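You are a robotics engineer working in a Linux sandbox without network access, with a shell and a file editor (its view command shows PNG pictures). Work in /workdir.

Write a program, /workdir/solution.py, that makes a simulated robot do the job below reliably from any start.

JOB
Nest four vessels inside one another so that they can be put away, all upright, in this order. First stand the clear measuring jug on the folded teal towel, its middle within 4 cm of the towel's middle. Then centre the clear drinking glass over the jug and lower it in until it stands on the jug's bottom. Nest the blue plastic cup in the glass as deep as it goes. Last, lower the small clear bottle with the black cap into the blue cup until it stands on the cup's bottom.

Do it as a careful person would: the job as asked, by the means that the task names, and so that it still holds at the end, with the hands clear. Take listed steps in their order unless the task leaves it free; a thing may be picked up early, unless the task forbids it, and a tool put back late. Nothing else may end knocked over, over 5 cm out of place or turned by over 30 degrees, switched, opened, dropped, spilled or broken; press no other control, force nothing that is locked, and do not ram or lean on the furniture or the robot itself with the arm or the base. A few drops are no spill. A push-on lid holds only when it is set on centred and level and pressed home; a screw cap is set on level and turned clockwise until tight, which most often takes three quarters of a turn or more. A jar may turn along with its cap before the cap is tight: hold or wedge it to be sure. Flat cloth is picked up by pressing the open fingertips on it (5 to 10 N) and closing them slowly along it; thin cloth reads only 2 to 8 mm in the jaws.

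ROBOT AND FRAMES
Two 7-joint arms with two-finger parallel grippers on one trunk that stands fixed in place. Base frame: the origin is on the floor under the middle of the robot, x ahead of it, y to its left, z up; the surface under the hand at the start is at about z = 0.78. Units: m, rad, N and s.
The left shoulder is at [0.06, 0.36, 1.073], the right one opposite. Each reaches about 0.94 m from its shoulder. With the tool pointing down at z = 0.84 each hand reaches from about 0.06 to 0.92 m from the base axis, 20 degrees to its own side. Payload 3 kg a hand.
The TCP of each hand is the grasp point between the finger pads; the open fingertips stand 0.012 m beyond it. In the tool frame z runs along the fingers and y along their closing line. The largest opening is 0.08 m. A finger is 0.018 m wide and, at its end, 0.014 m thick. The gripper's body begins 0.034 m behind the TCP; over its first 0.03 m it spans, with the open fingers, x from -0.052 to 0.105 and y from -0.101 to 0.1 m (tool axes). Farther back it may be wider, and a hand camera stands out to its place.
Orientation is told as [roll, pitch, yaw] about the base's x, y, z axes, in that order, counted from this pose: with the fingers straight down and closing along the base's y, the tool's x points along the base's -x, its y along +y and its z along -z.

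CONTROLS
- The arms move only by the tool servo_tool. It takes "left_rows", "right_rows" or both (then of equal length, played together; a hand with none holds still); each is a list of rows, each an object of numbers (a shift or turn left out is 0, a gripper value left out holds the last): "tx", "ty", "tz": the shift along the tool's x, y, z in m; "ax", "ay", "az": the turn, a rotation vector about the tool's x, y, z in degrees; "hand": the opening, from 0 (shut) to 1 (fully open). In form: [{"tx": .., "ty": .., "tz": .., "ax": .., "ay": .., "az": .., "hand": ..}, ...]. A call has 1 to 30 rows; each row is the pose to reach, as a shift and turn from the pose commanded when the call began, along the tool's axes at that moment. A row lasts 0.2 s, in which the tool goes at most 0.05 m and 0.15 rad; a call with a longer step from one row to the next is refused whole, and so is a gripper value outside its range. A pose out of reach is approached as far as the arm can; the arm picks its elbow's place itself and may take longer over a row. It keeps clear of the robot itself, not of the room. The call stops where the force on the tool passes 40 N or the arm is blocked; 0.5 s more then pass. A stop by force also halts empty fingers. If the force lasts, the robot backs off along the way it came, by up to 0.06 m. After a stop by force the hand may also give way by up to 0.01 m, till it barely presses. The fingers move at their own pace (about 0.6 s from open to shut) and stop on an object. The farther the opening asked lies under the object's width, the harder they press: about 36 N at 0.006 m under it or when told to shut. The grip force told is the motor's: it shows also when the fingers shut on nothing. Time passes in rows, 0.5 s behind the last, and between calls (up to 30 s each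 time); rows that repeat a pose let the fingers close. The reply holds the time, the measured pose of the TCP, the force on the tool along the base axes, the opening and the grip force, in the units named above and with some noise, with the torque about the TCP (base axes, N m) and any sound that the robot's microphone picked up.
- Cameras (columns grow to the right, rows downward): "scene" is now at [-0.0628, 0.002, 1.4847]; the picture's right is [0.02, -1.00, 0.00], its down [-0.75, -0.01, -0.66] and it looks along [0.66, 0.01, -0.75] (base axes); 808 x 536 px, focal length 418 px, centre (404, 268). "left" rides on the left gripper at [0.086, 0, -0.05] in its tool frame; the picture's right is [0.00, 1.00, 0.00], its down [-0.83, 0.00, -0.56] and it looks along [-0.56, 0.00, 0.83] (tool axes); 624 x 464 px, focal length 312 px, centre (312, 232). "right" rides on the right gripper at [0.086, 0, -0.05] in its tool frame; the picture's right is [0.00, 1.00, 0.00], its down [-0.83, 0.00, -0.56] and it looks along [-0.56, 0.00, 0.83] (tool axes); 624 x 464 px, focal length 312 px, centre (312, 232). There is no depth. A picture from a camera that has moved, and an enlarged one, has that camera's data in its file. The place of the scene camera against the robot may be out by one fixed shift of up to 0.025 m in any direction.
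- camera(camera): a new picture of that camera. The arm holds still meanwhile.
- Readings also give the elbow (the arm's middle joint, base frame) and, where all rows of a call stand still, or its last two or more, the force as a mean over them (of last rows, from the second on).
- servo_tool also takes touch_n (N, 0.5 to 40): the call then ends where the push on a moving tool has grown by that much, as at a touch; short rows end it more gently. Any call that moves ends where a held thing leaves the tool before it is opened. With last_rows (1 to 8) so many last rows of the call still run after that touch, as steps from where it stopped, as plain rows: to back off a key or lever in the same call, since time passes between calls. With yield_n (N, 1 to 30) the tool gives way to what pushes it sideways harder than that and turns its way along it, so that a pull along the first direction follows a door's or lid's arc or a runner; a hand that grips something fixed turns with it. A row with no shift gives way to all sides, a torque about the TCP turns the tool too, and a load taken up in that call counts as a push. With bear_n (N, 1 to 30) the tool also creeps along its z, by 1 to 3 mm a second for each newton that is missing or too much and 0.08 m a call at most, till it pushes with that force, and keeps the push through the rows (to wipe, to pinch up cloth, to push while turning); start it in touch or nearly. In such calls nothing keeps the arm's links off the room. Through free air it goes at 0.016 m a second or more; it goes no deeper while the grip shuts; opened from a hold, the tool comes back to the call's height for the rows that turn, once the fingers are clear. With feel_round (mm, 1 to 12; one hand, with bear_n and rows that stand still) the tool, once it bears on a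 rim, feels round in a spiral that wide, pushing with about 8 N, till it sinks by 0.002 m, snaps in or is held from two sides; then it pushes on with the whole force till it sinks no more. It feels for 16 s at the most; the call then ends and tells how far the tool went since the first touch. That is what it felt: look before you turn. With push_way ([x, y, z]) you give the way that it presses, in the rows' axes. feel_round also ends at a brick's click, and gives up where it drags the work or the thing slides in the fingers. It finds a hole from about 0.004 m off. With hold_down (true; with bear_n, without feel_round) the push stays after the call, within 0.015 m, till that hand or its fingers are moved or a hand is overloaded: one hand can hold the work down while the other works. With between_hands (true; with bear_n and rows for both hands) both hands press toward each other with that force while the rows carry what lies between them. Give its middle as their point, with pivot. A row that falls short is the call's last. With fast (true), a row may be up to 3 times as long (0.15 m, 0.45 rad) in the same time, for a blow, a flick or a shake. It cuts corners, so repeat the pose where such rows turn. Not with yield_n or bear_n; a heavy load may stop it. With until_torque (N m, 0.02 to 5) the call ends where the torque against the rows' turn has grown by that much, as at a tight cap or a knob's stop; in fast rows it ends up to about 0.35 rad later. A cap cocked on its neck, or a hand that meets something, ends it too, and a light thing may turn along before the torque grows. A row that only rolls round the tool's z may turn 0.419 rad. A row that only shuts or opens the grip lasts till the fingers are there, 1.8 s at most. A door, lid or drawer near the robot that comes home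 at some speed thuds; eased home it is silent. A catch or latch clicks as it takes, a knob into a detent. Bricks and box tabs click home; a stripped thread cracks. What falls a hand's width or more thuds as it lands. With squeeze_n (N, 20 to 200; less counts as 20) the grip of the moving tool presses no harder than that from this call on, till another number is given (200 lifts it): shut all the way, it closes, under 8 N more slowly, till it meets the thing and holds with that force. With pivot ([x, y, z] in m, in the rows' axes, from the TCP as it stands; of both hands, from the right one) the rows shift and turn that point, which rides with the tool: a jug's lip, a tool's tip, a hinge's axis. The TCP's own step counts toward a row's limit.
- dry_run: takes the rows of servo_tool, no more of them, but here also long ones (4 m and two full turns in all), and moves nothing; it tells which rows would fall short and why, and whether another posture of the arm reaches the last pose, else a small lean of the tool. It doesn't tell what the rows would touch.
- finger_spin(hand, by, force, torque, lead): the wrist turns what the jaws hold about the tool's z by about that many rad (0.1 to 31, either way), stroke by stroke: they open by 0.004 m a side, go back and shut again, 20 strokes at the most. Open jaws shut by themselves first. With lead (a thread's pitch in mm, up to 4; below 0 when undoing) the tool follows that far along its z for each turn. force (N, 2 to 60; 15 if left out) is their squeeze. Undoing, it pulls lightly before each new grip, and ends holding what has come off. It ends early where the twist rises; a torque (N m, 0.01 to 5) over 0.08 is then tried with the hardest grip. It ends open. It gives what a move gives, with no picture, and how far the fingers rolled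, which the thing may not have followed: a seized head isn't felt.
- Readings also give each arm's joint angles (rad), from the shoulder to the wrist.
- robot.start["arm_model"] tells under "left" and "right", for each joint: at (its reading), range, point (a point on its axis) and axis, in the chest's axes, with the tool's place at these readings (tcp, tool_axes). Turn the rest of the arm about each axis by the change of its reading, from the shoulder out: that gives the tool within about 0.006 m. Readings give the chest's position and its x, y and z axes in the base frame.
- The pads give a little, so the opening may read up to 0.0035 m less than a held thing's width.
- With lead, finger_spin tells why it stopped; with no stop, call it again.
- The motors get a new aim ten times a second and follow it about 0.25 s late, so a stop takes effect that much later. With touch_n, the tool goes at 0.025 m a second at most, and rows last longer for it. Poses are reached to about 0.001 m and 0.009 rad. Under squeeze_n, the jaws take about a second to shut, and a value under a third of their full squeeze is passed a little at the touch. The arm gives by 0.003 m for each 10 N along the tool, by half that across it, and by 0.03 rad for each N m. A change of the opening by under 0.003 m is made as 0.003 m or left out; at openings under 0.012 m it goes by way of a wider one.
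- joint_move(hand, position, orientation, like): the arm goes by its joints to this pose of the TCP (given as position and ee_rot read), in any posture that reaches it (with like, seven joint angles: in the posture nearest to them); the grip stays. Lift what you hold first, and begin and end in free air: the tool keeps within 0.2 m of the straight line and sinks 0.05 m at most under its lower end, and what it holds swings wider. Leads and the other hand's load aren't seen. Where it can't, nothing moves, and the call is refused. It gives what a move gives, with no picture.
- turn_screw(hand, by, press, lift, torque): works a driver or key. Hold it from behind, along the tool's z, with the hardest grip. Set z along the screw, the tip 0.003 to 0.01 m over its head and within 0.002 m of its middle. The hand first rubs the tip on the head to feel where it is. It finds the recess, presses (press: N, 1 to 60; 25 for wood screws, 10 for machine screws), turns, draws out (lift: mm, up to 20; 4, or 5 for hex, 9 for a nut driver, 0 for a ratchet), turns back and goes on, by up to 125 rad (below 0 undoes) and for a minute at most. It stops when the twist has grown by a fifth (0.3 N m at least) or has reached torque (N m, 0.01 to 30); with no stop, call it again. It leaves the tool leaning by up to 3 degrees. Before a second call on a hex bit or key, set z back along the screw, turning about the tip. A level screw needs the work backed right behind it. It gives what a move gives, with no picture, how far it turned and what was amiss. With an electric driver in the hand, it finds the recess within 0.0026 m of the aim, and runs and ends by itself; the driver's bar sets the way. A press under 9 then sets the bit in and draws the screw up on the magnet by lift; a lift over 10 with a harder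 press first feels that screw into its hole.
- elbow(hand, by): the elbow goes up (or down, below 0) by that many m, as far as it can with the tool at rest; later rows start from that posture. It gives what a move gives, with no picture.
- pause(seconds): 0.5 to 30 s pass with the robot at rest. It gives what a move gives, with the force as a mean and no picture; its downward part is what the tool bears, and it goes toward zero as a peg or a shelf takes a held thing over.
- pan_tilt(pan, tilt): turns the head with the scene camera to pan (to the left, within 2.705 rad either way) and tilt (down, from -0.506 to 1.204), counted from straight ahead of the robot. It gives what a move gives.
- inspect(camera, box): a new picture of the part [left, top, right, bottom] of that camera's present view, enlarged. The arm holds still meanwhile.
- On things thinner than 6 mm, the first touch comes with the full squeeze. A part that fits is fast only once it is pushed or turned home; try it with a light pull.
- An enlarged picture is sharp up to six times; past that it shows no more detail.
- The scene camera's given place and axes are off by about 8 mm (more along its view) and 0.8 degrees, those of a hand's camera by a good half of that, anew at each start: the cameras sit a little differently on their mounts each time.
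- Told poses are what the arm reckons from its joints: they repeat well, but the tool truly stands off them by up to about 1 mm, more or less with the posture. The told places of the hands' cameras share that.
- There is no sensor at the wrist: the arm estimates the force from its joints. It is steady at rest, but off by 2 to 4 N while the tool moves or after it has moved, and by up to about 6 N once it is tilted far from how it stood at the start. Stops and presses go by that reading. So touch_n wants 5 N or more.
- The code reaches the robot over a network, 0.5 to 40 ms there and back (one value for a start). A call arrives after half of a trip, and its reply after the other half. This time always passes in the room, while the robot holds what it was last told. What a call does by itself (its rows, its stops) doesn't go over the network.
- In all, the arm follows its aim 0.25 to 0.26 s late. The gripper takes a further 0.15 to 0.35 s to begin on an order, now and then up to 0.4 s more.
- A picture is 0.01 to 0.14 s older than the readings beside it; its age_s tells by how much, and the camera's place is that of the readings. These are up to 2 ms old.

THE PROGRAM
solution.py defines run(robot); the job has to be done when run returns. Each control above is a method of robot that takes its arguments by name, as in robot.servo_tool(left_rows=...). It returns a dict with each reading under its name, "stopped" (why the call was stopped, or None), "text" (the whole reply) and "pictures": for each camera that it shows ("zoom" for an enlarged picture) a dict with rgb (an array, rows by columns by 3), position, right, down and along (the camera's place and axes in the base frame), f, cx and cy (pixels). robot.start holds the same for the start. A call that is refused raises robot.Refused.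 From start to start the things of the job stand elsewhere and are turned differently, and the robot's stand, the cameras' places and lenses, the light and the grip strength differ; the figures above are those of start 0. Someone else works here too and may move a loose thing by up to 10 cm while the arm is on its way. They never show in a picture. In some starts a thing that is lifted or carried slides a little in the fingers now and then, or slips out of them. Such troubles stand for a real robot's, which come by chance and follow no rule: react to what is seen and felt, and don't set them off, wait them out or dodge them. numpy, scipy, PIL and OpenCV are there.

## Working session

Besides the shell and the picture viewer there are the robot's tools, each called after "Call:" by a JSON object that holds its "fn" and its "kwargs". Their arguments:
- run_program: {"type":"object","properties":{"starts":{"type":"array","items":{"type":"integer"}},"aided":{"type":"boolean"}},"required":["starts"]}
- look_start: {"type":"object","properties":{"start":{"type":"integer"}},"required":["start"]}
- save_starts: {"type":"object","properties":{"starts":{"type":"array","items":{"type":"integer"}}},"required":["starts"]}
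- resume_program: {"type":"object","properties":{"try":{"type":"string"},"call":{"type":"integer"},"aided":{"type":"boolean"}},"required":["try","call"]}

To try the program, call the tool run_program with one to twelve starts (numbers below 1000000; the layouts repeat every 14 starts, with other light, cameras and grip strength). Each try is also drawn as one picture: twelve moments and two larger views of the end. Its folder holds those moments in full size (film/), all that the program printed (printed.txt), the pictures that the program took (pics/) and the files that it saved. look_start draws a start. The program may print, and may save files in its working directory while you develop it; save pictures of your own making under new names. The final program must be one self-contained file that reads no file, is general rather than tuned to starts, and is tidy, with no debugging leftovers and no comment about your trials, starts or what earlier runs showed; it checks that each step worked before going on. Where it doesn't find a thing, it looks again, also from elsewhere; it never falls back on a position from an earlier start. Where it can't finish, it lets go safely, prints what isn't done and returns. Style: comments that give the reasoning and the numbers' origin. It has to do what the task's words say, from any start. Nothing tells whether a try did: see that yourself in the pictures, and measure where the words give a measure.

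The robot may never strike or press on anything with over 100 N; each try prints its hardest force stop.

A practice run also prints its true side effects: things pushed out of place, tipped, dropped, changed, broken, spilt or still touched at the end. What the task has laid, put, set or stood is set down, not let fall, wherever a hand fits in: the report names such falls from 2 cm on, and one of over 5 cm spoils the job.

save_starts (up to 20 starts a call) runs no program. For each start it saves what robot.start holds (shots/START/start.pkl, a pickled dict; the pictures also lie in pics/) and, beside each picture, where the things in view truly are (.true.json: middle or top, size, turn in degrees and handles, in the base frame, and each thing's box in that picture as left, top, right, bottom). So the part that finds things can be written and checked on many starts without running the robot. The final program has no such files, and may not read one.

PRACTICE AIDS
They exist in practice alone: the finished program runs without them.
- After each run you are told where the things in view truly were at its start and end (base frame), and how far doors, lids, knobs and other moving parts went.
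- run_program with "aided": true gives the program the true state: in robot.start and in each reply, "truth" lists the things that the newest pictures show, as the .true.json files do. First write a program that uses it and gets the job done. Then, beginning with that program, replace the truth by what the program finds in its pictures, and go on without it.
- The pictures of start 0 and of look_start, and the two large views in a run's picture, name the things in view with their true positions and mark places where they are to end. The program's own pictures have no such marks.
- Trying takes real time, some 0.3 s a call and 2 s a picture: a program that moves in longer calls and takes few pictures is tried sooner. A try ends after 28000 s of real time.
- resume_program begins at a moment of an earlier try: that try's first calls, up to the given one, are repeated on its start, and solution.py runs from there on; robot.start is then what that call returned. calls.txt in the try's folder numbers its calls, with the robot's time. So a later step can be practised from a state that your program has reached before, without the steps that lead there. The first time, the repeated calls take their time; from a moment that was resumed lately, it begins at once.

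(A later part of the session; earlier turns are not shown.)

Call:
{"fn": "run_program", "kwargs": {"starts": [0,1,2,3,4,5,6,7,8,9,10,11]}}

```text
start 0: the program ran to its end; ended at 335 s after 220 calls; force stops 0; side effects: none; picture: runs/037_start0/film.png
truly, at the start (base frame, m): measuring jug middle [0.685, 0.391, 0.852], turned -56.0 degrees; folded hand towel middle [0.658, 0.138, 0.807], turned -89.0 degrees; tooth glass middle [0.803, -0.355, 0.845], turned 21.0 degrees; plastic cup middle [0.677, -0.446, 0.83], turned 33.0 degrees; travel bottle middle [0.66, -0.35, 0.819], turned -180.0 degrees; travel bottle cap middle [0.66, -0.35, 0.854], turned 180.0 degrees
truly, at the end (base frame, m): measuring jug middle [0.654, 0.125, 0.908], turned -81.0 degrees; folded hand towel middle [0.658, 0.138, 0.807], turned -89.0 degrees; tooth glass middle [0.652, 0.14, 0.904], turned 61.0 degrees; plastic cup middle [0.652, 0.139, 0.9], turned 81.0 degrees; travel bottle cap middle [0.651, 0.14, 0.928], turned 27.0 degrees
truly, parts that move: dryer switch slides from 0 (shut) to 12 (open) mm: 0 at the start, 0 to 0 on the way, 0 at the end; left top drawer slides from 0 (shut) to 380 (open) mm: 0 at the start, 0 to 0 on the way, 0 at the end; thursday lid turns from 0 (shut) to 115 (open) degrees: -0 at the start, -0 to -0 on the way, -0 at the end; friday lid turns from 0 (shut) to 115 (open) degrees: -0 at the start, -0 to -0 on the way, -0 at the end; wednesday lid turns from 0 (shut) to 115 (open) degrees: -0 at the start, -0 to -0 on the way, -0 at the end; saturday lid turns from 0 (shut) to 115 (open) degrees: -0 at the start, -0 to -0 on the way, -0 at the end; tuesday lid turns from 0 (shut) to 115 (open) degrees: -0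 at the start, -0 to -0 on the way, -0 at the end; sunday lid turns from 0 (shut) to 115 (open) degrees: -0 at the start, -0 to -0 on the way, -0 at the end
The bottle slipped out of the fingers.
The bottle slipped out of the fingers.
Done: bottle in cup in glass in jug, on the towel.

start 1: the program ran to its end; ended at 324 s after 218 calls; force stops 0; side effects: none; picture: runs/037_start1/film.png
truly, at the start (base frame, m): measuring jug middle [0.755, 0.417, 0.852], turned -155.0 degrees; folded hand towel middle [0.769, 0.016, 0.807], turned -30.0 degrees; tooth glass middle [0.882, -0.259, 0.845], turned -38.0 degrees; plastic cup middle [0.758, -0.419, 0.83], turned 8.0 degrees; travel bottle middle [0.76, -0.3, 0.819], turned -180.0 degrees
truly, at the end (base frame, m): measuring jug middle [0.744, 0.014, 0.908], turned 159.0 degrees; folded hand towel middle [0.769, 0.016, 0.807], turned -30.0 degrees; tooth glass middle [0.754, 0.008, 0.904], turned -17.0 degrees; plastic cup middle [0.754, 0.008, 0.9], turned 41.0 degrees
truly, parts that move: dryer switch slides from 0 (shut) to 12 (open) mm: 0 at the start, 0 to 0 on the way, 0 at the end; left top drawer slides from 0 (shut) to 380 (open) mm: 0 at the start, 0 to 0 on the way, 0 at the end; toothbrush button slides from 0 (shut) to 2 (open) mm: -0 at the start, -0 to -0 on the way, -0 at the end; monday lid turns from 0 (shut) to 115 (open) degrees: -0 at the start, -0 to -0 on the way, -0 at the end; tuesday lid turns from 0 (shut) to 115 (open) degrees: -0 at the start, -0 to -0 on the way, -0 at the end; wednesday lid turns from 0 (shut) to 115 (open) degrees: -0 at the start, -0 to -0 on the way, -0 at the end; thursday lid turns from 0 (shut) to 115 (open) degrees: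 -0 at the start, -0 to -0 on the way, -0 at the end; friday lid turns from 0 (shut) to 115 (open) degrees: -0 at the start, -0 to -0 on the way, -0 at the end
The bottle slipped out of the fingers.
Done: bottle in cup in glass in jug, on the towel.

start 2: the program ran to its end; ended at 273 s after 178 calls; force stops 0; side effects: none; picture: runs/037_start2/film.png
truly, at the start (base frame, m): measuring jug middle [0.685, 0.456, 0.852], turned 107.0 degrees; folded hand towel middle [0.718, 0.049, 0.807], turned -124.0 degrees; tooth glass middle [0.645, -0.205, 0.845], turned -37.0 degrees; plastic cup middle [0.859, -0.266, 0.83], turned 86.0 degrees; travel bottle middle [0.71, -0.35, 0.819], turned 180.0 degrees; travel bottle cap middle [0.71, -0.35, 0.854], turned 180.0 degrees
truly, at the end (base frame, m): measuring jug middle [0.716, 0.054, 0.908], turned 88.0 degrees; folded hand towel middle [0.718, 0.049, 0.807], turned -124.0 degrees; tooth glass middle [0.716, 0.04, 0.904], turned -19.0 degrees; plastic cup middle [0.716, 0.04, 0.9], turned 111.0 degrees
truly, parts that move: dryer switch slides from 0 (shut) to 12 (open) mm: 0 at the start, 0 to 0 on the way, 0 at the end; left top drawer slides from 0 (shut) to 380 (open) mm: 0 at the start, 0 to 0 on the way, 0 at the end; monday lid turns from 0 (shut) to 115 (open) degrees: -0 at the start, -0 to -0 on the way, -0 at the end; tuesday lid turns from 0 (shut) to 115 (open) degrees: -0 at the start, -0 to -0 on the way, -0 at the end; thursday lid turns from 0 (shut) to 115 (open) degrees: -0 at the start, -0 to -0 on the way, -0 at the end; friday lid turns from 0 (shut) to 115 (open) degrees: -0 at the start, -0 to -0 on the way, -0 at the end; saturday lid turns from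 0 (shut) to 115 (open) degrees: -0 at the start, -0 to -0 on the way, -0 at the end; sunday lid turns from 0 (shut) to 115 (open) degrees: -0 at the start, -0 to -0 on the way, -0 at the end
The bottle slipped out of the fingers.
Done: bottle in cup in glass in jug, on the towel.

start 3: the program ran to its end; ended at 419 s after 278 calls; force stops 0; side effects: none; picture: runs/037_start3/film.png
truly, at the start (base frame, m): measuring jug middle [0.778, 0.449, 0.852], turned -80.0 degrees; folded hand towel middle [0.701, 0.055, 0.807], turned 85.0 degrees; tooth glass middle [0.667, -0.258, 0.845], turned -9.0 degrees; plastic cup middle [0.802, -0.32, 0.83], turned -81.0 degrees; travel bottle middle [0.71, -0.4, 0.819], turned -180.0 degrees; travel bottle cap middle [0.71, -0.4, 0.854], turned 180.0 degrees
truly, at the end (base frame, m): measuring jug middle [0.702, 0.046, 0.908], turned -93.0 degrees; folded hand towel middle [0.702, 0.055, 0.807], turned 85.0 degrees; tooth glass middle [0.703, 0.062, 0.904], turned 12.0 degrees; plastic cup middle [0.703, 0.062, 0.9], turned -50.0 degrees
truly, parts that move: dryer switch slides from 0 (shut) to 12 (open) mm: 0 at the start, 0 to 0 on the way, 0 at the end; left top drawer slides from 0 (shut) to 380 (open) mm: 0 at the start, 0 to 0 on the way, 0 at the end; toothbrush button slides from 0 (shut) to 2 (open) mm: -0 at the start, -0 to -0 on the way, -0 at the end; monday lid turns from 0 (shut) to 115 (open) degrees: -0 at the start, -0 to -0 on the way, -0 at the end; tuesday lid turns from 0 (shut) to 115 (open) degrees: -0 at the start, -0 to -0 on the way, -0 at the end; wednesday lid turns from 0 (shut) to 115 (open) degrees: -0 at the start, -0 to -0 on the way, -0 at the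 end; thursday lid turns from 0 (shut) to 115 (open) degrees: -0 at the start, -0 to -0 on the way, -0 at the end; friday lid turns from 0 (shut) to 115 (open) degrees: -0 at the start, -0 to -0 on the way, -0 at the end
The bottle slipped out of the fingers.
The bottle slipped out of the fingers.
The bottle slipped out of the fingers.
Done: bottle in cup in glass in jug, on the towel.

start 4: the program ran to its end; ended at 285 s after 185 calls; force stops 0; side effects: none; picture: runs/037_start4/film.png
truly, at the start (base frame, m): measuring jug middle [0.732, 0.373, 0.852], turned 113.0 degrees; folded hand towel middle [0.692, 0.12, 0.807], turned -93.0 degrees; tooth glass middle [0.822, -0.208, 0.845], turned 97.0 degrees; plastic cup middle [0.794, -0.533, 0.83], turned -45.0 degrees; travel bottle middle [0.71, -0.35, 0.819], turned -180.0 degrees; travel bottle cap middle [0.71, -0.35, 0.854], turned 180.0 degrees
truly, at the end (base frame, m): measuring jug middle [0.681, 0.121, 0.908], turned 91.0 degrees; folded hand towel middle [0.693, 0.12, 0.807], turned -93.0 degrees; tooth glass middle [0.683, 0.106, 0.904], turned 124.0 degrees; plastic cup middle [0.683, 0.106, 0.9], turned 6.0 degrees
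truly, parts that move: left top drawer slides from 0 (shut) to 380 (open) mm: 0 at the start, 0 to 0 on the way, 0 at the end; dryer switch slides from 0 (shut) to 12 (open) mm: 0 at the start, 0 to 0 on the way, 0 at the end; toothbrush button slides from 0 (shut) to 2 (open) mm: -0 at the start, -0 to -0 on the way, -0 at the end; tuesday lid turns from 0 (shut) to 115 (open) degrees: -0 at the start, -0 to -0 on the way, -0 at the end; wednesday lid turns from 0 (shut) to 115 (open) degrees: -0 at the start, -0 to -0 on the way, -0 at the end; thursday lid turns from 0 (shut) to 115 (open) degrees: -0 at the start, -0 to -0 on the way, -0 at the end; friday lid turns from 0 (shut) to 115 (open) degrees: -0 at the start, -0 to -0 on the way, -0 at the end; saturday lid turns from 0 (shut) to 115 (open) degrees: -0 at the start, -0 to -0 on the way, -0 at the end
The bottle slipped out of the fingers.
Done: bottle in cup in glass in jug, on the towel.

start 5: the program ran to its end; ended at 291 s after 197 calls; force stops 0; side effects: none; picture: runs/037_start5/film.png
truly, at the start (base frame, m): measuring jug middle [0.827, 0.288, 0.852], turned 170.0 degrees; folded hand towel middle [0.73, 0.004, 0.807], turned 175.0 degrees; tooth glass middle [0.804, -0.206, 0.845], turned 28.0 degrees; plastic cup middle [0.846, -0.404, 0.83], turned 179.0 degrees; travel bottle middle [0.71, -0.35, 0.819], turned -180.0 degrees; travel bottle cap middle [0.71, -0.35, 0.854], turned 180.0 degrees
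truly, at the end (base frame, m): measuring jug middle [0.728, 0.009, 0.908], turned 107.0 degrees; folded hand towel middle [0.73, 0.004, 0.807], turned 175.0 degrees; tooth glass middle [0.732, -0.003, 0.904], turned 44.0 degrees; plastic cup middle [0.732, -0.003, 0.9], turned -145.0 degrees
truly, parts that move: dryer switch slides from 0 (shut) to 12 (open) mm: 0 at the start, 0 to 0 on the way, 0 at the end; toothbrush button slides from 0 (shut) to 2 (open) mm: -0 at the start, -0 to -0 on the way, -0 at the end; left top drawer slides from 0 (shut) to 380 (open) mm: 0 at the start, 0 to 0 on the way, 0 at the end; monday lid turns from 0 (shut) to 115 (open) degrees: -0 at the start, -0 to -0 on the way, -0 at the end; tuesday lid turns from 0 (shut) to 115 (open) degrees: -0 at the start, -0 to -0 on the way, -0 at the end; wednesday lid turns from 0 (shut) to 115 (open) degrees: -0 at the start, -0 to -0 on the way, -0 at the end; thursday lid turns from 0 (shut) to 115 (open) degrees: -0 at the start, -0 to -0 on the way, -0 at the end; friday lid turns from 0 (shut) to 115 (open) degrees: -0 at the start, -0 to -0 on the way, -0 at the end
The bottle slipped out of the fingers.
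Done: bottle in cup in glass in jug, on the towel.

start 6: the program ran to its end; ended at 272 s after 189 calls; force stops 0; side effects: none; picture: runs/037_start6/film.png
truly, at the start (base frame, m): measuring jug middle [0.606, 0.33, 0.852], turned -173.0 degrees; folded hand towel middle [0.654, 0.051, 0.807], turned -155.0 degrees; tooth glass middle [0.607, -0.249, 0.845], turned 110.0 degrees; plastic cup middle [0.791, -0.355, 0.83], turned -11.0 degrees; travel bottle middle [0.66, -0.35, 0.819], turned -180.0 degrees; travel bottle cap middle [0.66, -0.35, 0.854], turned 180.0 degrees
truly, at the end (base frame, m): measuring jug middle [0.648, 0.054, 0.908], turned 167.0 degrees; folded hand towel middle [0.655, 0.051, 0.807], turned -155.0 degrees; tooth glass middle [0.662, 0.05, 0.904], turned 133.0 degrees; plastic cup middle [0.662, 0.05, 0.9], turned 23.0 degrees
truly, parts that move: dryer switch slides from 0 (shut) to 12 (open) mm: 0 at the start, 0 to 0 on the way, 0 at the end; left top drawer slides from 0 (shut) to 380 (open) mm: 0 at the start, 0 to 0 on the way, 0 at the end; monday lid turns from 0 (shut) to 115 (open) degrees: -0 at the start, -0 to -0 on the way, -0 at the end; tuesday lid turns from 0 (shut) to 115 (open) degrees: -0 at the start, -0 to -0 on the way, -0 at the end; wednesday lid turns from 0 (shut) to 115 (open) degrees: -0 at the start, -0 to -0 on the way, -0 at the end; thursday lid turns from 0 (shut) to 115 (open) degrees: -0 at the start, -0 to -0 on the way, -0 at the end; friday lid turns from 0 (shut) to 115 (open) degrees: -0 at the start, -0 to -0 on the way, -0 at the end; saturday lid turns from 0 (shut) to 115 (open) degrees: -0 at the start, -0 to -0 on the way, -0 at the end
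The bottle slipped out of the fingers.
Done: bottle in cup in glass in jug, on the towel.

start 7: the program ran to its end; ended at 206 s after 134 calls; force stops 0; side effects: none; picture: runs/037_start7/film.png
truly, at the start (base frame, m): measuring jug middle [0.661, 0.305, 0.852], turned 92.0 degrees; folded hand towel middle [0.721, -0.003, 0.807], turned -101.0 degrees; tooth glass middle [0.819, -0.23, 0.845], turned 79.0 degrees; plastic cup middle [0.693, -0.223, 0.83], turned -129.0 degrees; travel bottle middle [0.71, -0.4, 0.819], turned -180.0 degrees; travel bottle cap middle [0.71, -0.4, 0.854], turned 180.0 degrees
truly, at the end (base frame, m): measuring jug middle [0.727, 0.003, 0.908], turned 85.0 degrees; folded hand towel middle [0.721, -0.003, 0.807], turned -100.0 degrees; tooth glass middle [0.724, -0.012, 0.904], turned 98.0 degrees; plastic cup middle [0.724, -0.012, 0.9], turned -112.0 degrees; travel bottle middle [0.723, -0.011, 0.893], turned 134.0 degrees
truly, parts that move: dryer switch slides from 0 (shut) to 12 (open) mm: 0 at the start, 0 to 0 on the way, 0 at the end; left top drawer slides from 0 (shut) to 380 (open) mm: 0 at the start, 0 to 0 on the way, 0 at the end; toothbrush button slides from 0 (shut) to 2 (open) mm: -0 at the start, -0 to -0 on the way, -0 at the end; monday lid turns from 0 (shut) to 115 (open) degrees: -0 at the start, -0 to -0 on the way, -0 at the end; tuesday lid turns from 0 (shut) to 115 (open) degrees: -0 at the start, -0 to -0 on the way, -0 at the end; wednesday lid turns from 0 (shut) to 115 (open) degrees: -0 at the start, -0 to -0 on the way, -0 at the end; thursday lid turns from 0 (shut) to 115 (open) degrees: -0 at the start, -0 to -0 on the way, -0 at the end; friday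 lid turns from 0 (shut) to 115 (open) degrees: -0 at the start, -0 to -0 on the way, -0 at the end
The bottle slipped out of the fingers.
Done: bottle in cup in glass in jug, on the towel.

start 8: the program ran to its end; ended at 274 s after 178 calls; force stops 0; side effects: none; picture: runs/037_start8/film.png
truly, at the start (base frame, m): measuring jug middle [0.771, 0.322, 0.852], turned 136.0 degrees; folded hand towel middle [0.803, 0.041, 0.807], turned 5.0 degrees; tooth glass middle [0.774, -0.195, 0.845], turned -109.0 degrees; plastic cup middle [0.87, -0.465, 0.83], turned 92.0 degrees; travel bottle middle [0.76, -0.35, 0.819], turned -180.0 degrees; travel bottle cap middle [0.76, -0.35, 0.854], turned 180.0 degrees
truly, at the end (base frame, m): measuring jug middle [0.778, 0.044, 0.908], turned 116.0 degrees; folded hand towel middle [0.803, 0.041, 0.807], turned 5.0 degrees; tooth glass middle [0.781, 0.031, 0.904], turned -93.0 degrees; plastic cup middle [0.781, 0.031, 0.9], turned 129.0 degrees
truly, parts that move: dryer switch slides from 0 (shut) to 12 (open) mm: 0 at the start, 0 to 0 on the way, 0 at the end; toothbrush button slides from 0 (shut) to 2 (open) mm: -0 at the start, -0 to -0 on the way, -0 at the end; left top drawer slides from 0 (shut) to 380 (open) mm: 0 at the start, 0 to 0 on the way, 0 at the end; monday lid turns from 0 (shut) to 115 (open) degrees: -0 at the start, -0 to -0 on the way, -0 at the end; tuesday lid turns from 0 (shut) to 115 (open) degrees: -0 at the start, -0 to -0 on the way, -0 at the end; wednesday lid turns from 0 (shut) to 115 (open) degrees: -0 at the start, -0 to -0 on the way, -0 at the end; thursday lid turns from 0 (shut) to 115 (open) degrees: -0 at the start, -0 to -0 on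 the way, -0 at the end; friday lid turns from 0 (shut) to 115 (open) degrees: -0 at the start, -0 to -0 on the way, -0 at the end
The bottle slipped out of the fingers.
Done: bottle in cup in glass in jug, on the towel.

start 9: the program ran to its end; ended at 210 s after 149 calls; force stops 0; side effects: travel bottle tipped; picture: runs/037_start9/film.png
truly, at the start (base frame, m): measuring jug middle [0.687, 0.424, 0.852], turned -161.0 degrees; folded hand towel middle [0.733, 0.097, 0.807], turned 63.0 degrees; tooth glass middle [0.757, -0.197, 0.845], turned 51.0 degrees; plastic cup middle [0.811, -0.364, 0.83], turned 46.0 degrees; travel bottle middle [0.66, -0.35, 0.819], turned -180.0 degrees; travel bottle cap middle [0.66, -0.35, 0.854], turned 180.0 degrees
truly, at the end (base frame, m): measuring jug middle [0.71, 0.088, 0.908], turned 165.0 degrees; folded hand towel middle [0.733, 0.097, 0.807], turned 63.0 degrees; tooth glass middle [0.72, 0.081, 0.904], turned 72.0 degrees; plastic cup middle [0.72, 0.081, 0.9], turned 81.0 degrees; travel bottle middle [0.832, -0.434, 0.804], turned -4.0 degrees
truly, parts that move: dryer switch slides from 0 (shut) to 12 (open) mm: 0 at the start, 0 to 0 on the way, 0 at the end; left top drawer slides from 0 (shut) to 380 (open) mm: 0 at the start, 0 to 0 on the way, 0 at the end; toothbrush button slides from 0 (shut) to 2 (open) mm: -0 at the start, -0 to -0 on the way, -0 at the end; monday lid turns from 0 (shut) to 115 (open) degrees: -0 at the start, -0 to -0 on the way, -0 at the end; tuesday lid turns from 0 (shut) to 115 (open) degrees: -0 at the start, -0 to -0 on the way, -0 at the end; wednesday lid turns from 0 (shut) to 115 (open) degrees: -0 at the start, -0 to -0 on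 the way, -0 at the end; thursday lid turns from 0 (shut) to 115 (open) degrees: -0 at the start, -0 to -0 on the way, -0 at the end; friday lid turns from 0 (shut) to 115 (open) degrees: -0 at the start, -0 to -0 on the way, -0 at the end
The bottle slipped out of the fingers.
Stopped: the bottle was not found upright.
Not done: bottle not in place.

start 10: the program ran to its end; ended at 316 s after 219 calls; force stops 0; side effects: none; picture: runs/037_start10/film.png
truly, at the start (base frame, m): measuring jug middle [0.668, 0.31, 0.852], turned -42.0 degrees; folded hand towel middle [0.794, 0.028, 0.807], turned 179.0 degrees; tooth glass middle [0.794, -0.238, 0.845], turned -34.0 degrees; plastic cup middle [0.639, -0.315, 0.83], turned -16.0 degrees; travel bottle middle [0.71, -0.4, 0.819], turned -180.0 degrees
truly, at the end (base frame, m): measuring jug middle [0.782, 0.012, 0.908], turned -63.0 degrees; folded hand towel middle [0.794, 0.028, 0.807], turned 179.0 degrees; tooth glass middle [0.777, 0.026, 0.904], turned -16.0 degrees; plastic cup middle [0.777, 0.026, 0.9], turned 7.0 degrees
truly, parts that move: dryer switch slides from 0 (shut) to 12 (open) mm: 0 at the start, 0 to 0 on the way, 0 at the end; left top drawer slides from 0 (shut) to 380 (open) mm: 0 at the start, 0 to 0 on the way, 0 at the end; monday lid turns from 0 (shut) to 115 (open) degrees: -0 at the start, -0 to -0 on the way, -0 at the end; tuesday lid turns from 0 (shut) to 115 (open) degrees: -0 at the start, -0 to -0 on the way, -0 at the end; toothbrush button slides from 0 (shut) to 2 (open) mm: -0 at the start, -0 to -0 on the way, -0 at the end; wednesday lid turns from 0 (shut) to 115 (open) degrees: -0 at the start, -0 to -0 on the way, -0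 at the end; thursday lid turns from 0 (shut) to 115 (open) degrees: -0 at the start, -0 to -0 on the way, -0 at the end; friday lid turns from 0 (shut) to 115 (open) degrees: -0 at the start, -0 to -0 on the way, -0 at the end
The bottle slipped out of the fingers.
The bottle slipped out of the fingers.
Done: bottle in cup in glass in jug, on the towel.

start 11: the program ran to its end; ended at 272 s after 182 calls; force stops 0; side effects: none; picture: runs/037_start11/film.png
truly, at the start (base frame, m): measuring jug middle [0.746, 0.492, 0.852], turned 166.0 degrees; folded hand towel middle [0.748, 0.102, 0.807], turned -105.0 degrees; tooth glass middle [0.65, -0.17, 0.845], turned -145.0 degrees; plastic cup middle [0.687, -0.538, 0.83], turned -47.0 degrees; travel bottle middle [0.71, -0.4, 0.819], turned -180.0 degrees; travel bottle cap middle [0.71, -0.4, 0.854], turned 180.0 degrees
truly, at the end (base frame, m): measuring jug middle [0.732, 0.101, 0.908], turned 114.0 degrees; folded hand towel middle [0.748, 0.102, 0.807], turned -105.0 degrees; tooth glass middle [0.733, 0.085, 0.904], turned -129.0 degrees; plastic cup middle [0.732, 0.085, 0.9], turned 3.0 degrees
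truly, parts that move: dryer switch slides from 0 (shut) to 12 (open) mm: 0 at the start, 0 to 0 on the way, 0 at the end; left top drawer slides from 0 (shut) to 380 (open) mm: 0 at the start, 0 to 0 on the way, 0 at the end; toothbrush button slides from 0 (shut) to 2 (open) mm: -0 at the start, -0 to -0 on the way, -0 at the end; monday lid turns from 0 (shut) to 115 (open) degrees: -0 at the start, -0 to -0 on the way, -0 at the end; tuesday lid turns from 0 (shut) to 115 (open) degrees: -0 at the start, -0 to -0 on the way, -0 at the end; wednesday lid turns from 0 (shut) to 115 (open) degrees: -0 at the start, -0 to -0 on the way, -0 at the end; thursday lid turns from 0 (shut) to 115 (open) degrees: -0 at the start, -0 to -0 on the way, -0 at the end; friday lid turns from 0 (shut) to 115 (open) degrees: -0 at the start, -0 to -0 on the way, -0 at the end
The bottle slipped out of the fingers.
Done: bottle in cup in glass in jug, on the towel.
```

```bash
cd /workdir && for s in 0 1 2 3 4 5 6 7 8 9 10 11; do echo "== $s"; awk '/DROP/{f=1} f' runs/037_start$s/log.txt | grep -E "DROP|see fallen|left the tool|blocked|passed" | cut -c1-175; done; for s in 0 3 10; do echo "=== $s"; awk '/DROP/{f=1} f' runs/037_start$s/log.txt | grep -v picture | grep -B4 -A1 -E " w 0.0 F" | grep -v "^--" | sed -n 1,22p | cut -c1-170; done
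```

```text
== 0
DROP from 0.13 tw 58 lean 12
   see fallen 6 None 86 score 0.33
   see fallen 6 [0.5402, -0.2798, 0.804] 108 score 0.53
   see fallen 1 [0.5415, -0.2784, 0.804] 109 score 0.76
   see fallen 1 [0.6602, -0.3495, 0.804] 270 score 0.70
right go [0.6603, -0.3907, 0.8507] tw -91 lean -40.0/-40.0 err [-0.3, 8.2, -9.1] tipz 0.8416 w 0.0 F [1.3, 0.5, 1.5] t 231.8 (right hand): the held thing left the tool; the co
   see fallen 6 [0.6586, -0.359, 0.804] 269 score 0.68
   see fallen 1 [0.6608, -0.3594, 0.804] 270 score 0.70
== 1
DROP from 0.10 tw -35 lean 9
   see fallen 6 [0.9011, -0.1888, 0.804] 32 score 0.52
   see fallen 1 None 122 score 0.29
   see fallen 6 [0.9044, -0.1869, 0.804] 31 score 0.52
   see fallen 1 None 30 score 0.42
   see fallen 6 [0.9045, -0.1871, 0.804] 31 score 0.51
   see fallen 1 [0.9139, -0.18, 0.804] 32 score 0.48
   see fallen 1 [0.7596, -0.2837, 0.804] 268 score 0.68
== 2
DROP from 0.13 tw 59 lean 10
   see fallen 6 [0.7602, -0.213, 0.804] 71 score 0.65
   see fallen 1 [0.7589, -0.213, 0.804] 71 score 0.72
   see fallen 1 [0.7095, -0.3492, 0.804] 271 score 0.68
== 3
DROP far [0.8308, -0.3848, 0.868] tw 98 roll -4
   see fallen 6 [0.8363, -0.4351, 0.804] 273 score 0.53
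   see fallen 1 [0.8329, -0.4336, 0.804] 271 score 0.73
right go [0.833, -0.4356, 0.865] tw -83 lean 0.0/0.0 err [-0.8, -0.1, -6.3] tipz 0.8587 w 0.0 F [0.3, 1.2, -0.7] t 189.5 (right hand): the held thing left the tool; the comman
   see fallen 6 [0.8362, -0.438, 0.804] 270 score 0.56
   see fallen 1 [0.8343, -0.4375, 0.804] 270 score 0.74
   see fallen 1 [0.7089, -0.4002, 0.804] 266 score 0.69
right go [0.7041, -0.406, 1.002] tw 0 lean 0.0/0.0 err [-0.2, -0.7, -72.7] tipz 1.0014 w 0.0 F [-1.4, 0.3, -0.1] t 293.1 (right hand): the held thing left the tool; the comman
   see fallen 6 [0.7846, -0.2576, 0.804] 4 score 0.63
   see fallen 1 [0.7822, -0.2571, 0.804] 4 score 0.67
   see fallen 1 [0.7041, -0.406, 0.804] 266 score 0.71
== 4
DROP far [0.8187, -0.3065, 0.868] tw -95 roll 4
   see fallen 6 [0.8177, -0.2571, 0.804] 93 score 0.59
   see fallen 1 [0.8163, -0.259, 0.804] 93 score 0.72
   see fallen 1 [0.709, -0.3491, 0.804] 272 score 0.69
== 5
DROP from 0.12 tw 79 lean 11
   see fallen 6 [0.7313, -0.2433, 0.804] 78 score 0.63
   see fallen 1 [0.7281, -0.2447, 0.804] 79 score 0.73
   see fallen 1 [0.71, -0.3512, 0.804] 272 score 0.63
== 6
DROP from 0.11 tw 7 lean 14
right go [0.6606, -0.3479, 0.9651] tw 7 lean 14.4/14.4 err [-0.1, -0.3, 0.4] tipz 0.9655 w 0.0 F [-0.3, 1.0, -1.4] t 132.4 (right hand): the held thing left the tool; the comm
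   see fallen 6 None 265 score 0.35
   see fallen 6 [0.5505, -0.3604, 0.804] 187 score 0.59
   see fallen 1 [0.55, -0.3613, 0.804] 189 score 0.71
   see fallen 1 [0.6621, -0.346, 0.804] 274 score 0.66
== 7
DROP far [0.8136, -0.4352, 0.868] tw -80 roll 4
== 8
DROP from 0.12 tw -80 lean 26
   see fallen 6 [0.7825, -0.5258, 0.804] 278 score 0.60
   see fallen 1 [0.7806, -0.5253, 0.804] 278 score 0.69
   see fallen 1 [0.7578, -0.3507, 0.804] 270 score 0.69
== 9
DROP far [0.8369, -0.4448, 0.868] tw -91 roll 4
   see fallen 6 None 84 score 0.42
   see fallen 6 None 85 score 0.40
   see fallen 6 None 87 score 0.41
== 10
DROP from 0.10 tw 62 lean 15
right go [0.711, -0.4, 0.9533] tw 62 lean 14.7/14.7 err [0.0, -0.2, 0.9] tipz 0.9542 w 0.0 F [0.0, -0.6, -1.4] t 140.7 (right hand): the held thing left the tool; the commande
   see fallen 6 [0.7223, -0.5514, 0.804] 74 score 0.69
   see fallen 1 [0.7217, -0.5498, 0.804] 75 score 0.81
   see fallen 1 [0.7115, -0.3979, 0.804] 266 score 0.70
right go [0.7087, -0.4391, 0.8507] tw -90 lean -40.0/-40.0 err [-0.0, 0.7, 0.8] tipz 0.8515 w 0.0 F [-1.2, 1.0, -3.2] t 216.4 (right hand): the held thing left the tool; the c
   see fallen 6 [0.7154, -0.4252, 0.804] 265 score 0.60
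   see fallen 1 [0.7144, -0.4252, 0.804] 265 score 0.73
== 11
DROP far [0.8276, -0.3925, 0.868] tw 75 roll -4
   see fallen 6 [0.8084, -0.4383, 0.804] 249 score 0.60
   see fallen 1 [0.8103, -0.4369, 0.804] 247 score 0.72
   see fallen 1 [0.7096, -0.3999, 0.804] 267 score 0.71
=== 0
right go [0.6598, -0.3508, 0.9789] tw 58 lean 12.3/12.3 err [0.3, -0.1, 0.1] tipz 0.9790 w 0.0317 F [1.1, 0.6, -0.2] t 140.4 
right fingers 0.06 tipz 0.9790 -> 0.0596 F [1.1, 1.8, 1.7] t 141.6 
right fingers 0.0 tipz 1.0666 -> 0.0596 F [0.0, 2.5, 2.3] t 145.2 
right fingers 0.0 tipz 1.0672 -> 0.0 F [-0.5, 2.0, 2.9] t 146.8 
right go [0.6514, 0.1372, 1.03] tw 0 lean 0.0/0.0 err [0.4, 0.9, 0.3] tipz 1.0303 w 0.0 F [0.6, 2.0, 0.9] t 150.3 
right fingers 0.08 tipz 1.0302 -> 0.0794 F [1.0, 2.5, 0.4] t 151.6 
right go [0.6603, -0.3752, 0.8346] tw -91 lean -40.0/-40.0 err [-0.5, -0.6, -0.3] tipz 0.8343 w 0.0799 F [1.7, 2.1, 2.9] t 225.9 
right fingers 0.045 tipz 0.8344 -> 0.0449 F [1.9, 1.6, 2.7] t 227.0 
right go [0.6602, -0.3457, 0.7971] tw -91 lean -40.0/-40.0 err [-0.5, 0.5, -0.1] tipz 0.7970 w 0.0449 F [1.3, 1.1, 2.3] t 229.5 
right fingers 0.0 tipz 0.7968 -> 0.0321 F [1.2, 1.8, 4.5] t 230.6 
right go [0.6603, -0.3907, 0.8507] tw -91 lean -40.0/-40.0 err [-0.3, 8.2, -9.1] tipz 0.8416 w 0.0 F [1.3, 0.5, 1.5] t 231.8 (right hand): the held thing left the tool; t
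right go [0.6602, -0.3457, 0.87] tw -91 lean -40.0/-40.0 err [-0.8, -0.3, 0.1] tipz 0.8869 w 0.0 F [1.1, 1.0, 3.0] t 232.7 
right go [0.6594, -0.346, 0.9169] tw -91 lean -39.7/-39.7 err [0.2, 0.2, -0.0] tipz 0.9169 w 0.0 F [1.8, 1.4, 2.7] t 234.1 
right go [0.6597, -0.3458, 1.03] tw -91 lean -39.7/-39.7 err [0.4, -0.9, -0.2] tipz 1.0298 w 0.0 F [1.5, 2.0, 2.7] t 235.4 
right go [0.6514, 0.1373, 1.03] tw 0 lean 0.0/0.0 err [-1.5, -0.2, 0.7] tipz 1.0307 w 0.0 F [-1.9, 1.7, 1.3] t 240.1 
right fingers 0.08 tipz 1.0312 -> 0.0794 F [-1.1, 1.5, 1.8] t 242.2 
=== 3
right go [0.8308, -0.3848, 0.868] tw 98 lean 42.0/42.0 roll -4 err [0.1, -0.3, -0.5] tipz 0.8675 w 0.0319 F [-1.2, -2.0, -5.7] t 144.1 
right fingers 0.06 tipz 0.8676 -> 0.0601 F [-1.1, -2.1, -4.9] t 145.3 
right fingers 0.0 tipz 0.9189 -> 0.0601 F [1.3, -2.5, -6.1] t 149.2 
right fingers 0.0 tipz 0.9190 -> 0.0 F [0.8, -2.9, -6.5] t 150.7 
right go [0.8301, -0.4315, 0.949] tw 102 lean 42.0/76.5 err [-2.3, 3.4, -22.7] tipz 0.9204 w 0.0 F [0.5, -2.4, -6.8] t 151.4 
right go [0.8288, -0.4315, 1.03] tw 102 lean 42.0/76.5 err [-2.1, 3.4, -102.2] tipz 0.9220 w 0.0 F [-0.8, -3.6, -5.5] t 152.2 
right go [0.7026, 0.0598, 1.03] tw 0 lean 0.0/0.0 err [0.7, 0.5, 1.4] tipz 1.0314 w 0.0 F [-0.1, -1.0, 0.1] t 155.9 
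right fingers 0.08 tipz 1.0316 -> 0.08 F [-1.4, 0.5, 0.5] t 157.3 
right go [0.8329, -0.4336, 0.844] tw -83 lean 0.0/0.0 err [0.1, -0.9, -0.1] tipz 0.8439 w 0.08 F [-0.1, -0.8, -2.3] t 182.9 
right fingers 0.045 tipz 0.8437 -> 0.0449 F [-0.7, -0.4, -1.4] t 184.0 
right go [0.833, -0.4356, 0.795] tw -83 lean 0.0/0.0 err [0.2, -1.1, -0.4] tipz 0.7946 w 0.0449 F [-1.5, 0.5, -2.5] t 186.5 
right fingers 0.0 tipz 0.7947 -> 0.0321 F [-1.6, -0.1, -2.4] t 188.2 
right go [0.833, -0.4356, 0.865] tw -83 lean 0.0/0.0 err [-0.8, -0.1, -6.3] tipz 0.8587 w 0.0 F [0.3, 1.2, -0.7] t 189.5 (right hand): the held thing left the tool; the c
right go [0.7099, -0.4012, 0.85] tw 0 lean 0.0/0.0 err [-0.3, -0.1, 0.3] tipz 0.8650 w 0.0 F [-0.1, 0.0, -1.8] t 192.3 
right go [0.7096, -0.4013, 0.895] tw 0 lean -0.2/-0.2 err [-0.2, -0.5, -0.0] tipz 0.8950 w 0.0 F [-0.9, 0.1, -1.9] t 193.6 
right go [0.7094, -0.4018, 1.03] tw 0 lean -0.2/-0.2 err [-0.4, 0.5, 0.1] tipz 1.0301 w 0.0 F [-1.8, 0.4, -1.1] t 195.1 
right go [0.7025, 0.0598, 1.03] tw 0 lean 0.0/0.0 err [-1.4, -1.3, 2.3] tipz 1.0323 w 0.0 F [-0.4, -0.7, -0.7] t 198.1 
right fingers 0.08 tipz 1.0320 -> 0.08 F [-0.8, -0.1, 0.1] t 199.4 
right go [0.7041, -0.406, 0.873] tw 0 lean 0.0/0.0 err [0.0, 0.1, 0.7] tipz 0.8737 w 0.05 F [-0.3, -1.5, 0.5] t 288.4 
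right go [0.7041, -0.406, 0.853] tw 0 lean 0.0/0.0 err [0.2, 0.1, -0.9] tipz 0.8521 w 0.05 F [-0.7, -0.8, -0.6] t 289.7 
   see bottle 1 0.02 [0.7045, -0.4061, 0.861] score 0.90
right fingers 0.0 tipz 0.8521 -> 0.0323 F [-0.9, -1.0, -0.6] t 291.5 
=== 10
DROP from 0.10 tw 62 lean 15
right go [0.711, -0.4, 0.9533] tw 62 lean 14.7/14.7 err [0.0, -0.2, 0.9] tipz 0.9542 w 0.0 F [0.0, -0.6, -1.4] t 140.7 (right hand): the held thing left the tool; the com
right fingers 0.06 tipz 0.9543 -> 0.0596 F [0.3, -0.4, -1.4] t 142.1 
right fingers 0.0 tipz 1.0409 -> 0.0596 F [2.3, -1.0, -0.8] t 145.7 
right fingers 0.0 tipz 1.0411 -> 0.0 F [2.2, -0.7, -0.3] t 147.2 
right go [0.7756, 0.025, 1.03] tw 0 lean 0.0/8.5 err [0.0, -0.3, 0.0] tipz 1.0300 w 0.0 F [0.4, -0.6, -0.1] t 150.1 
right fingers 0.08 tipz 1.0301 -> 0.0795 F [0.4, -0.2, -1.1] t 151.7 
right go [0.7098, -0.4236, 0.8346] tw -90 lean -40.0/-40.0 err [-0.0, 0.3, -0.7] tipz 0.8339 w 0.0799 F [-1.3, 0.3, -1.2] t 210.1 
right fingers 0.045 tipz 0.8346 -> 0.0448 F [-0.8, 0.2, -1.4] t 211.2 
right go [0.7117, -0.3942, 0.7971] tw -90 lean -40.0/-40.0 err [-0.1, 0.8, -0.9] tipz 0.7962 w 0.0448 F [-0.3, -0.6, 0.5] t 213.6 
right fingers 0.0 tipz 0.7963 -> 0.0318 F [-0.4, -0.6, 0.5] t 215.2 
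right go [0.7087, -0.4391, 0.8507] tw -90 lean -40.0/-40.0 err [-0.0, 0.7, 0.8] tipz 0.8515 w 0.0 F [-1.2, 1.0, -3.2] t 216.4 (right hand): the held thing left the tool; 
right go [0.7117, -0.3942, 0.87] tw -90 lean -40.0/-40.0 err [0.1, -0.0, 0.0] tipz 0.8863 w 0.0 F [-0.9, 0.2, -2.5] t 217.3 
right go [0.7118, -0.3943, 0.9163] tw -91 lean -39.7/-39.7 err [-0.2, 0.1, -0.1] tipz 0.9162 w 0.0 F [0.0, 0.5, -1.1] t 218.6 
right go [0.7116, -0.3941, 1.03] tw -91 lean -39.7/-39.7 err [0.1, -1.6, -0.0] tipz 1.0300 w 0.0 F [-1.5, 1.0, -1.7] t 219.9 
right go [0.7757, 0.025, 1.03] tw 0 lean 0.0/8.5 err [2.1, 0.7, 1.7] tipz 1.0317 w 0.0 F [1.1, -0.4, -0.7] t 223.8 
right fingers 0.08 tipz 1.0314 -> 0.0795 F [1.3, -0.6, -0.8] t 225.1 
```

```bash
cd /workdir && echo "lying/upright set-downs on counter (tipz):"; grep -hE "go \[.*, 0.768\]" runs/037_*/log.txt runs/035_*/log.txt runs/036_*/log.txt runs/031_*/log.txt runs/02[0-9]_*/log.txt 2>/dev/null | grep -E "w 0.03" | sed -E 's/.*lean ([-0-9.]+)\/.*tipz ([0-9.]+).*/\1 \2/' | awk '{k=($1>30)?"up":"ly"; printf "%s:%s ", k,$2} END{print ""}' | tr ' ' '\n' | sort | tr '\n' ' '; echo; echo "all 'left the tool' stops:"; grep -H "left the tool" runs/0[123]*_start*/log.txt | sed -E 's/runs\///; s/\/log.txt//; s/\(right hand.*//' | cut -c1-150; echo "bottle in cup touch tipz:"; grep -hE "go \[.*, 0.84[0-9]*\] .*w 0.03[012].*force" runs/03*/log.txt | sed -E 's/.*lean ([-0-9.]+)\/.*tipz ([0-9.]+).*/\1:\2/' | sort -n | tr '\n' ' '
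python3 - <<'E'
import cv2,glob,numpy as np,json
fs=[f for f in sorted(glob.glob('/workdir/runs/037_start9/pics/*right.png'))]
print([f[-13:-10] for f in fs[-11:]])
g=[cv2.imread(f) for f in (fs[-8],fs[-2])]
cv2.imwrite('/tmp/m2.png',np.hstack(g))
E
```

```text
lying/upright set-downs on counter (tipz):
 ly:0.7928 ly:0.7944 ly:0.7944 ly:0.7945 ly:0.7945 ly:0.7947 ly:0.7947 ly:0.7949 ly:0.7950 ly:0.7950 ly:0.7951 ly:0.7951 ly:0.7951 ly:0.7951 ly:0.7951 ly:0.7953 ly:0.7954 ly:0.7955 ly:0.7955 ly:0.7955 ly:0.7961 up:0.8490 up:0.8504 up:0.8505 up:0.8508 up:0.8510 up:0.8510 up:0.8511 up:0.8511 up:0.8512 up:0.8512 up:0.8513 up:0.8513 up:0.8514 up:0.8516 up:0.8516 up:0.8516 up:0.8517 up:0.8517 up:0.8524 up:0.8526 
all 'left the tool' stops:
014_start23:right go [0.6616, -0.3506, 1.002] tw 0 lean 0.5/0.5 err [0.1, 0.0, -122.0] tipz 0.9530 w 0.0 F [1.4, -0.5, 2.1] t 131.4 
017_start23:right go [0.66, -0.35, 0.89] tw 0 lean 50.0/50.0 err [-0.5, 0.9, 0.4] tipz 0.8894 w 0.0 F [1.1, -2.1, 1.9] t 333.7  
026_start13:right go [0.7086, -0.3938, 0.87] tw -91 lean -40.0/-40.0 err [-0.3, -0.7, 0.4] tipz 0.8868 w 0.0 F [2.7, 1.0, -1.7] t 218.5 
026_start5:right go [0.7093, -0.3462, 0.87] tw -89 lean -40.0/-40.0 err [0.8, -0.3, -0.5] tipz 0.8869 w 0.0 F [-0.2, 2.3, -1.0] t 216.7 
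027_start5:right go [0.7098, -0.3458, 0.8874] tw -89 lean -40.0/-40.0 err [0.3, -0.3, -0.8] tipz 0.8866 w 0.0 F [-0.1, 2.1, -0.9] t 216.7 
029_start5:right go [0.7097, -0.3461, 0.8365] tw -89 lean -40.0/-40.0 err [0.5, 0.3, -9.3] tipz 0.8272 w 0.0 F [-0.4, 2.3, -1.6] t 217.7 
031_start40:right go [0.7108, -0.3497, 1.002] tw 0 lean 14.5/14.5 err [-0.5, -0.1, -108.1] tipz 0.9664 w 0.0 F [-1.3, 0.9, 3.4] t 159.0 
031_start40:right go [0.7116, -0.3469, 0.87] tw -90 lean -40.0/-40.0 err [0.3, 0.7, 0.6] tipz 0.8872 w 0.0222 F [-3.1, 1.1, -0.3] t 228.7 
035_start82:right go [0.7081, -0.3496, 1.002] tw 0 lean 13.0/13.0 err [0.3, 1.2, -58.9] tipz 1.0161 w 0.0 F [0.4, -1.9, -2.5] t 142.6 
037_start0:right go [0.6603, -0.3907, 0.8507] tw -91 lean -40.0/-40.0 err [-0.3, 8.2, -9.1] tipz 0.8416 w 0.0 F [1.3, 0.5, 1.5] t 231.8 
037_start10:right go [0.711, -0.4, 0.9533] tw 62 lean 14.7/14.7 err [0.0, -0.2, 0.9] tipz 0.9542 w 0.0 F [0.0, -0.6, -1.4] t 140.7 
037_start10:right go [0.7087, -0.4391, 0.8507] tw -90 lean -40.0/-40.0 err [-0.0, 0.7, 0.8] tipz 0.8515 w 0.0 F [-1.2, 1.0, -3.2] t 216.4 
037_start3:right go [0.833, -0.4356, 0.865] tw -83 lean 0.0/0.0 err [-0.8, -0.1, -6.3] tipz 0.8587 w 0.0 F [0.3, 1.2, -0.7] t 189.5 
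037_start3:right go [0.7041, -0.406, 1.002] tw 0 lean 0.0/0.0 err [-0.2, -0.7, -72.7] tipz 1.0014 w 0.0 F [-1.4, 0.3, -0.1] t 293.1 
037_start6:right go [0.6606, -0.3479, 0.9651] tw 7 lean 14.4/14.4 err [-0.1, -0.3, 0.4] tipz 0.9655 w 0.0 F [-0.3, 1.0, -1.4] t 132.4 
bottle in cup touch tipz:
0.0:0.9372 0.0:0.9372 0.0:0.9381 0.0:0.9381 0.0:0.9383 0.0:0.9384 0.0:0.9384 0.0:0.9385 0.0:0.9386 0.0:0.9387 0.0:0.9387 0.0:0.9387 0.0:0.9388 0.0:0.9388 0.0:0.9389 0.0:0.9389 0.0:0.9389 0.0:0.9390 0.0:0.9391 0.0:0.9393 0.0:0.9393 0.0:0.9396 0.0:0.9397 0.0:0.9397 0.0:0.9398 0.0:0.9401 1.0:0.9399 3.0:0.9400 3.0:0.9404 5.5:0.9403 6.0:0.9413 6.5:0.9419 7.0:0.9413 7.0:0.9417 13.0:0.9436 13.0:0.9442 14.5:0.9446 ['131', '133', '142', '144', '146', '155', '157', '159', '168', '170', '172']
```

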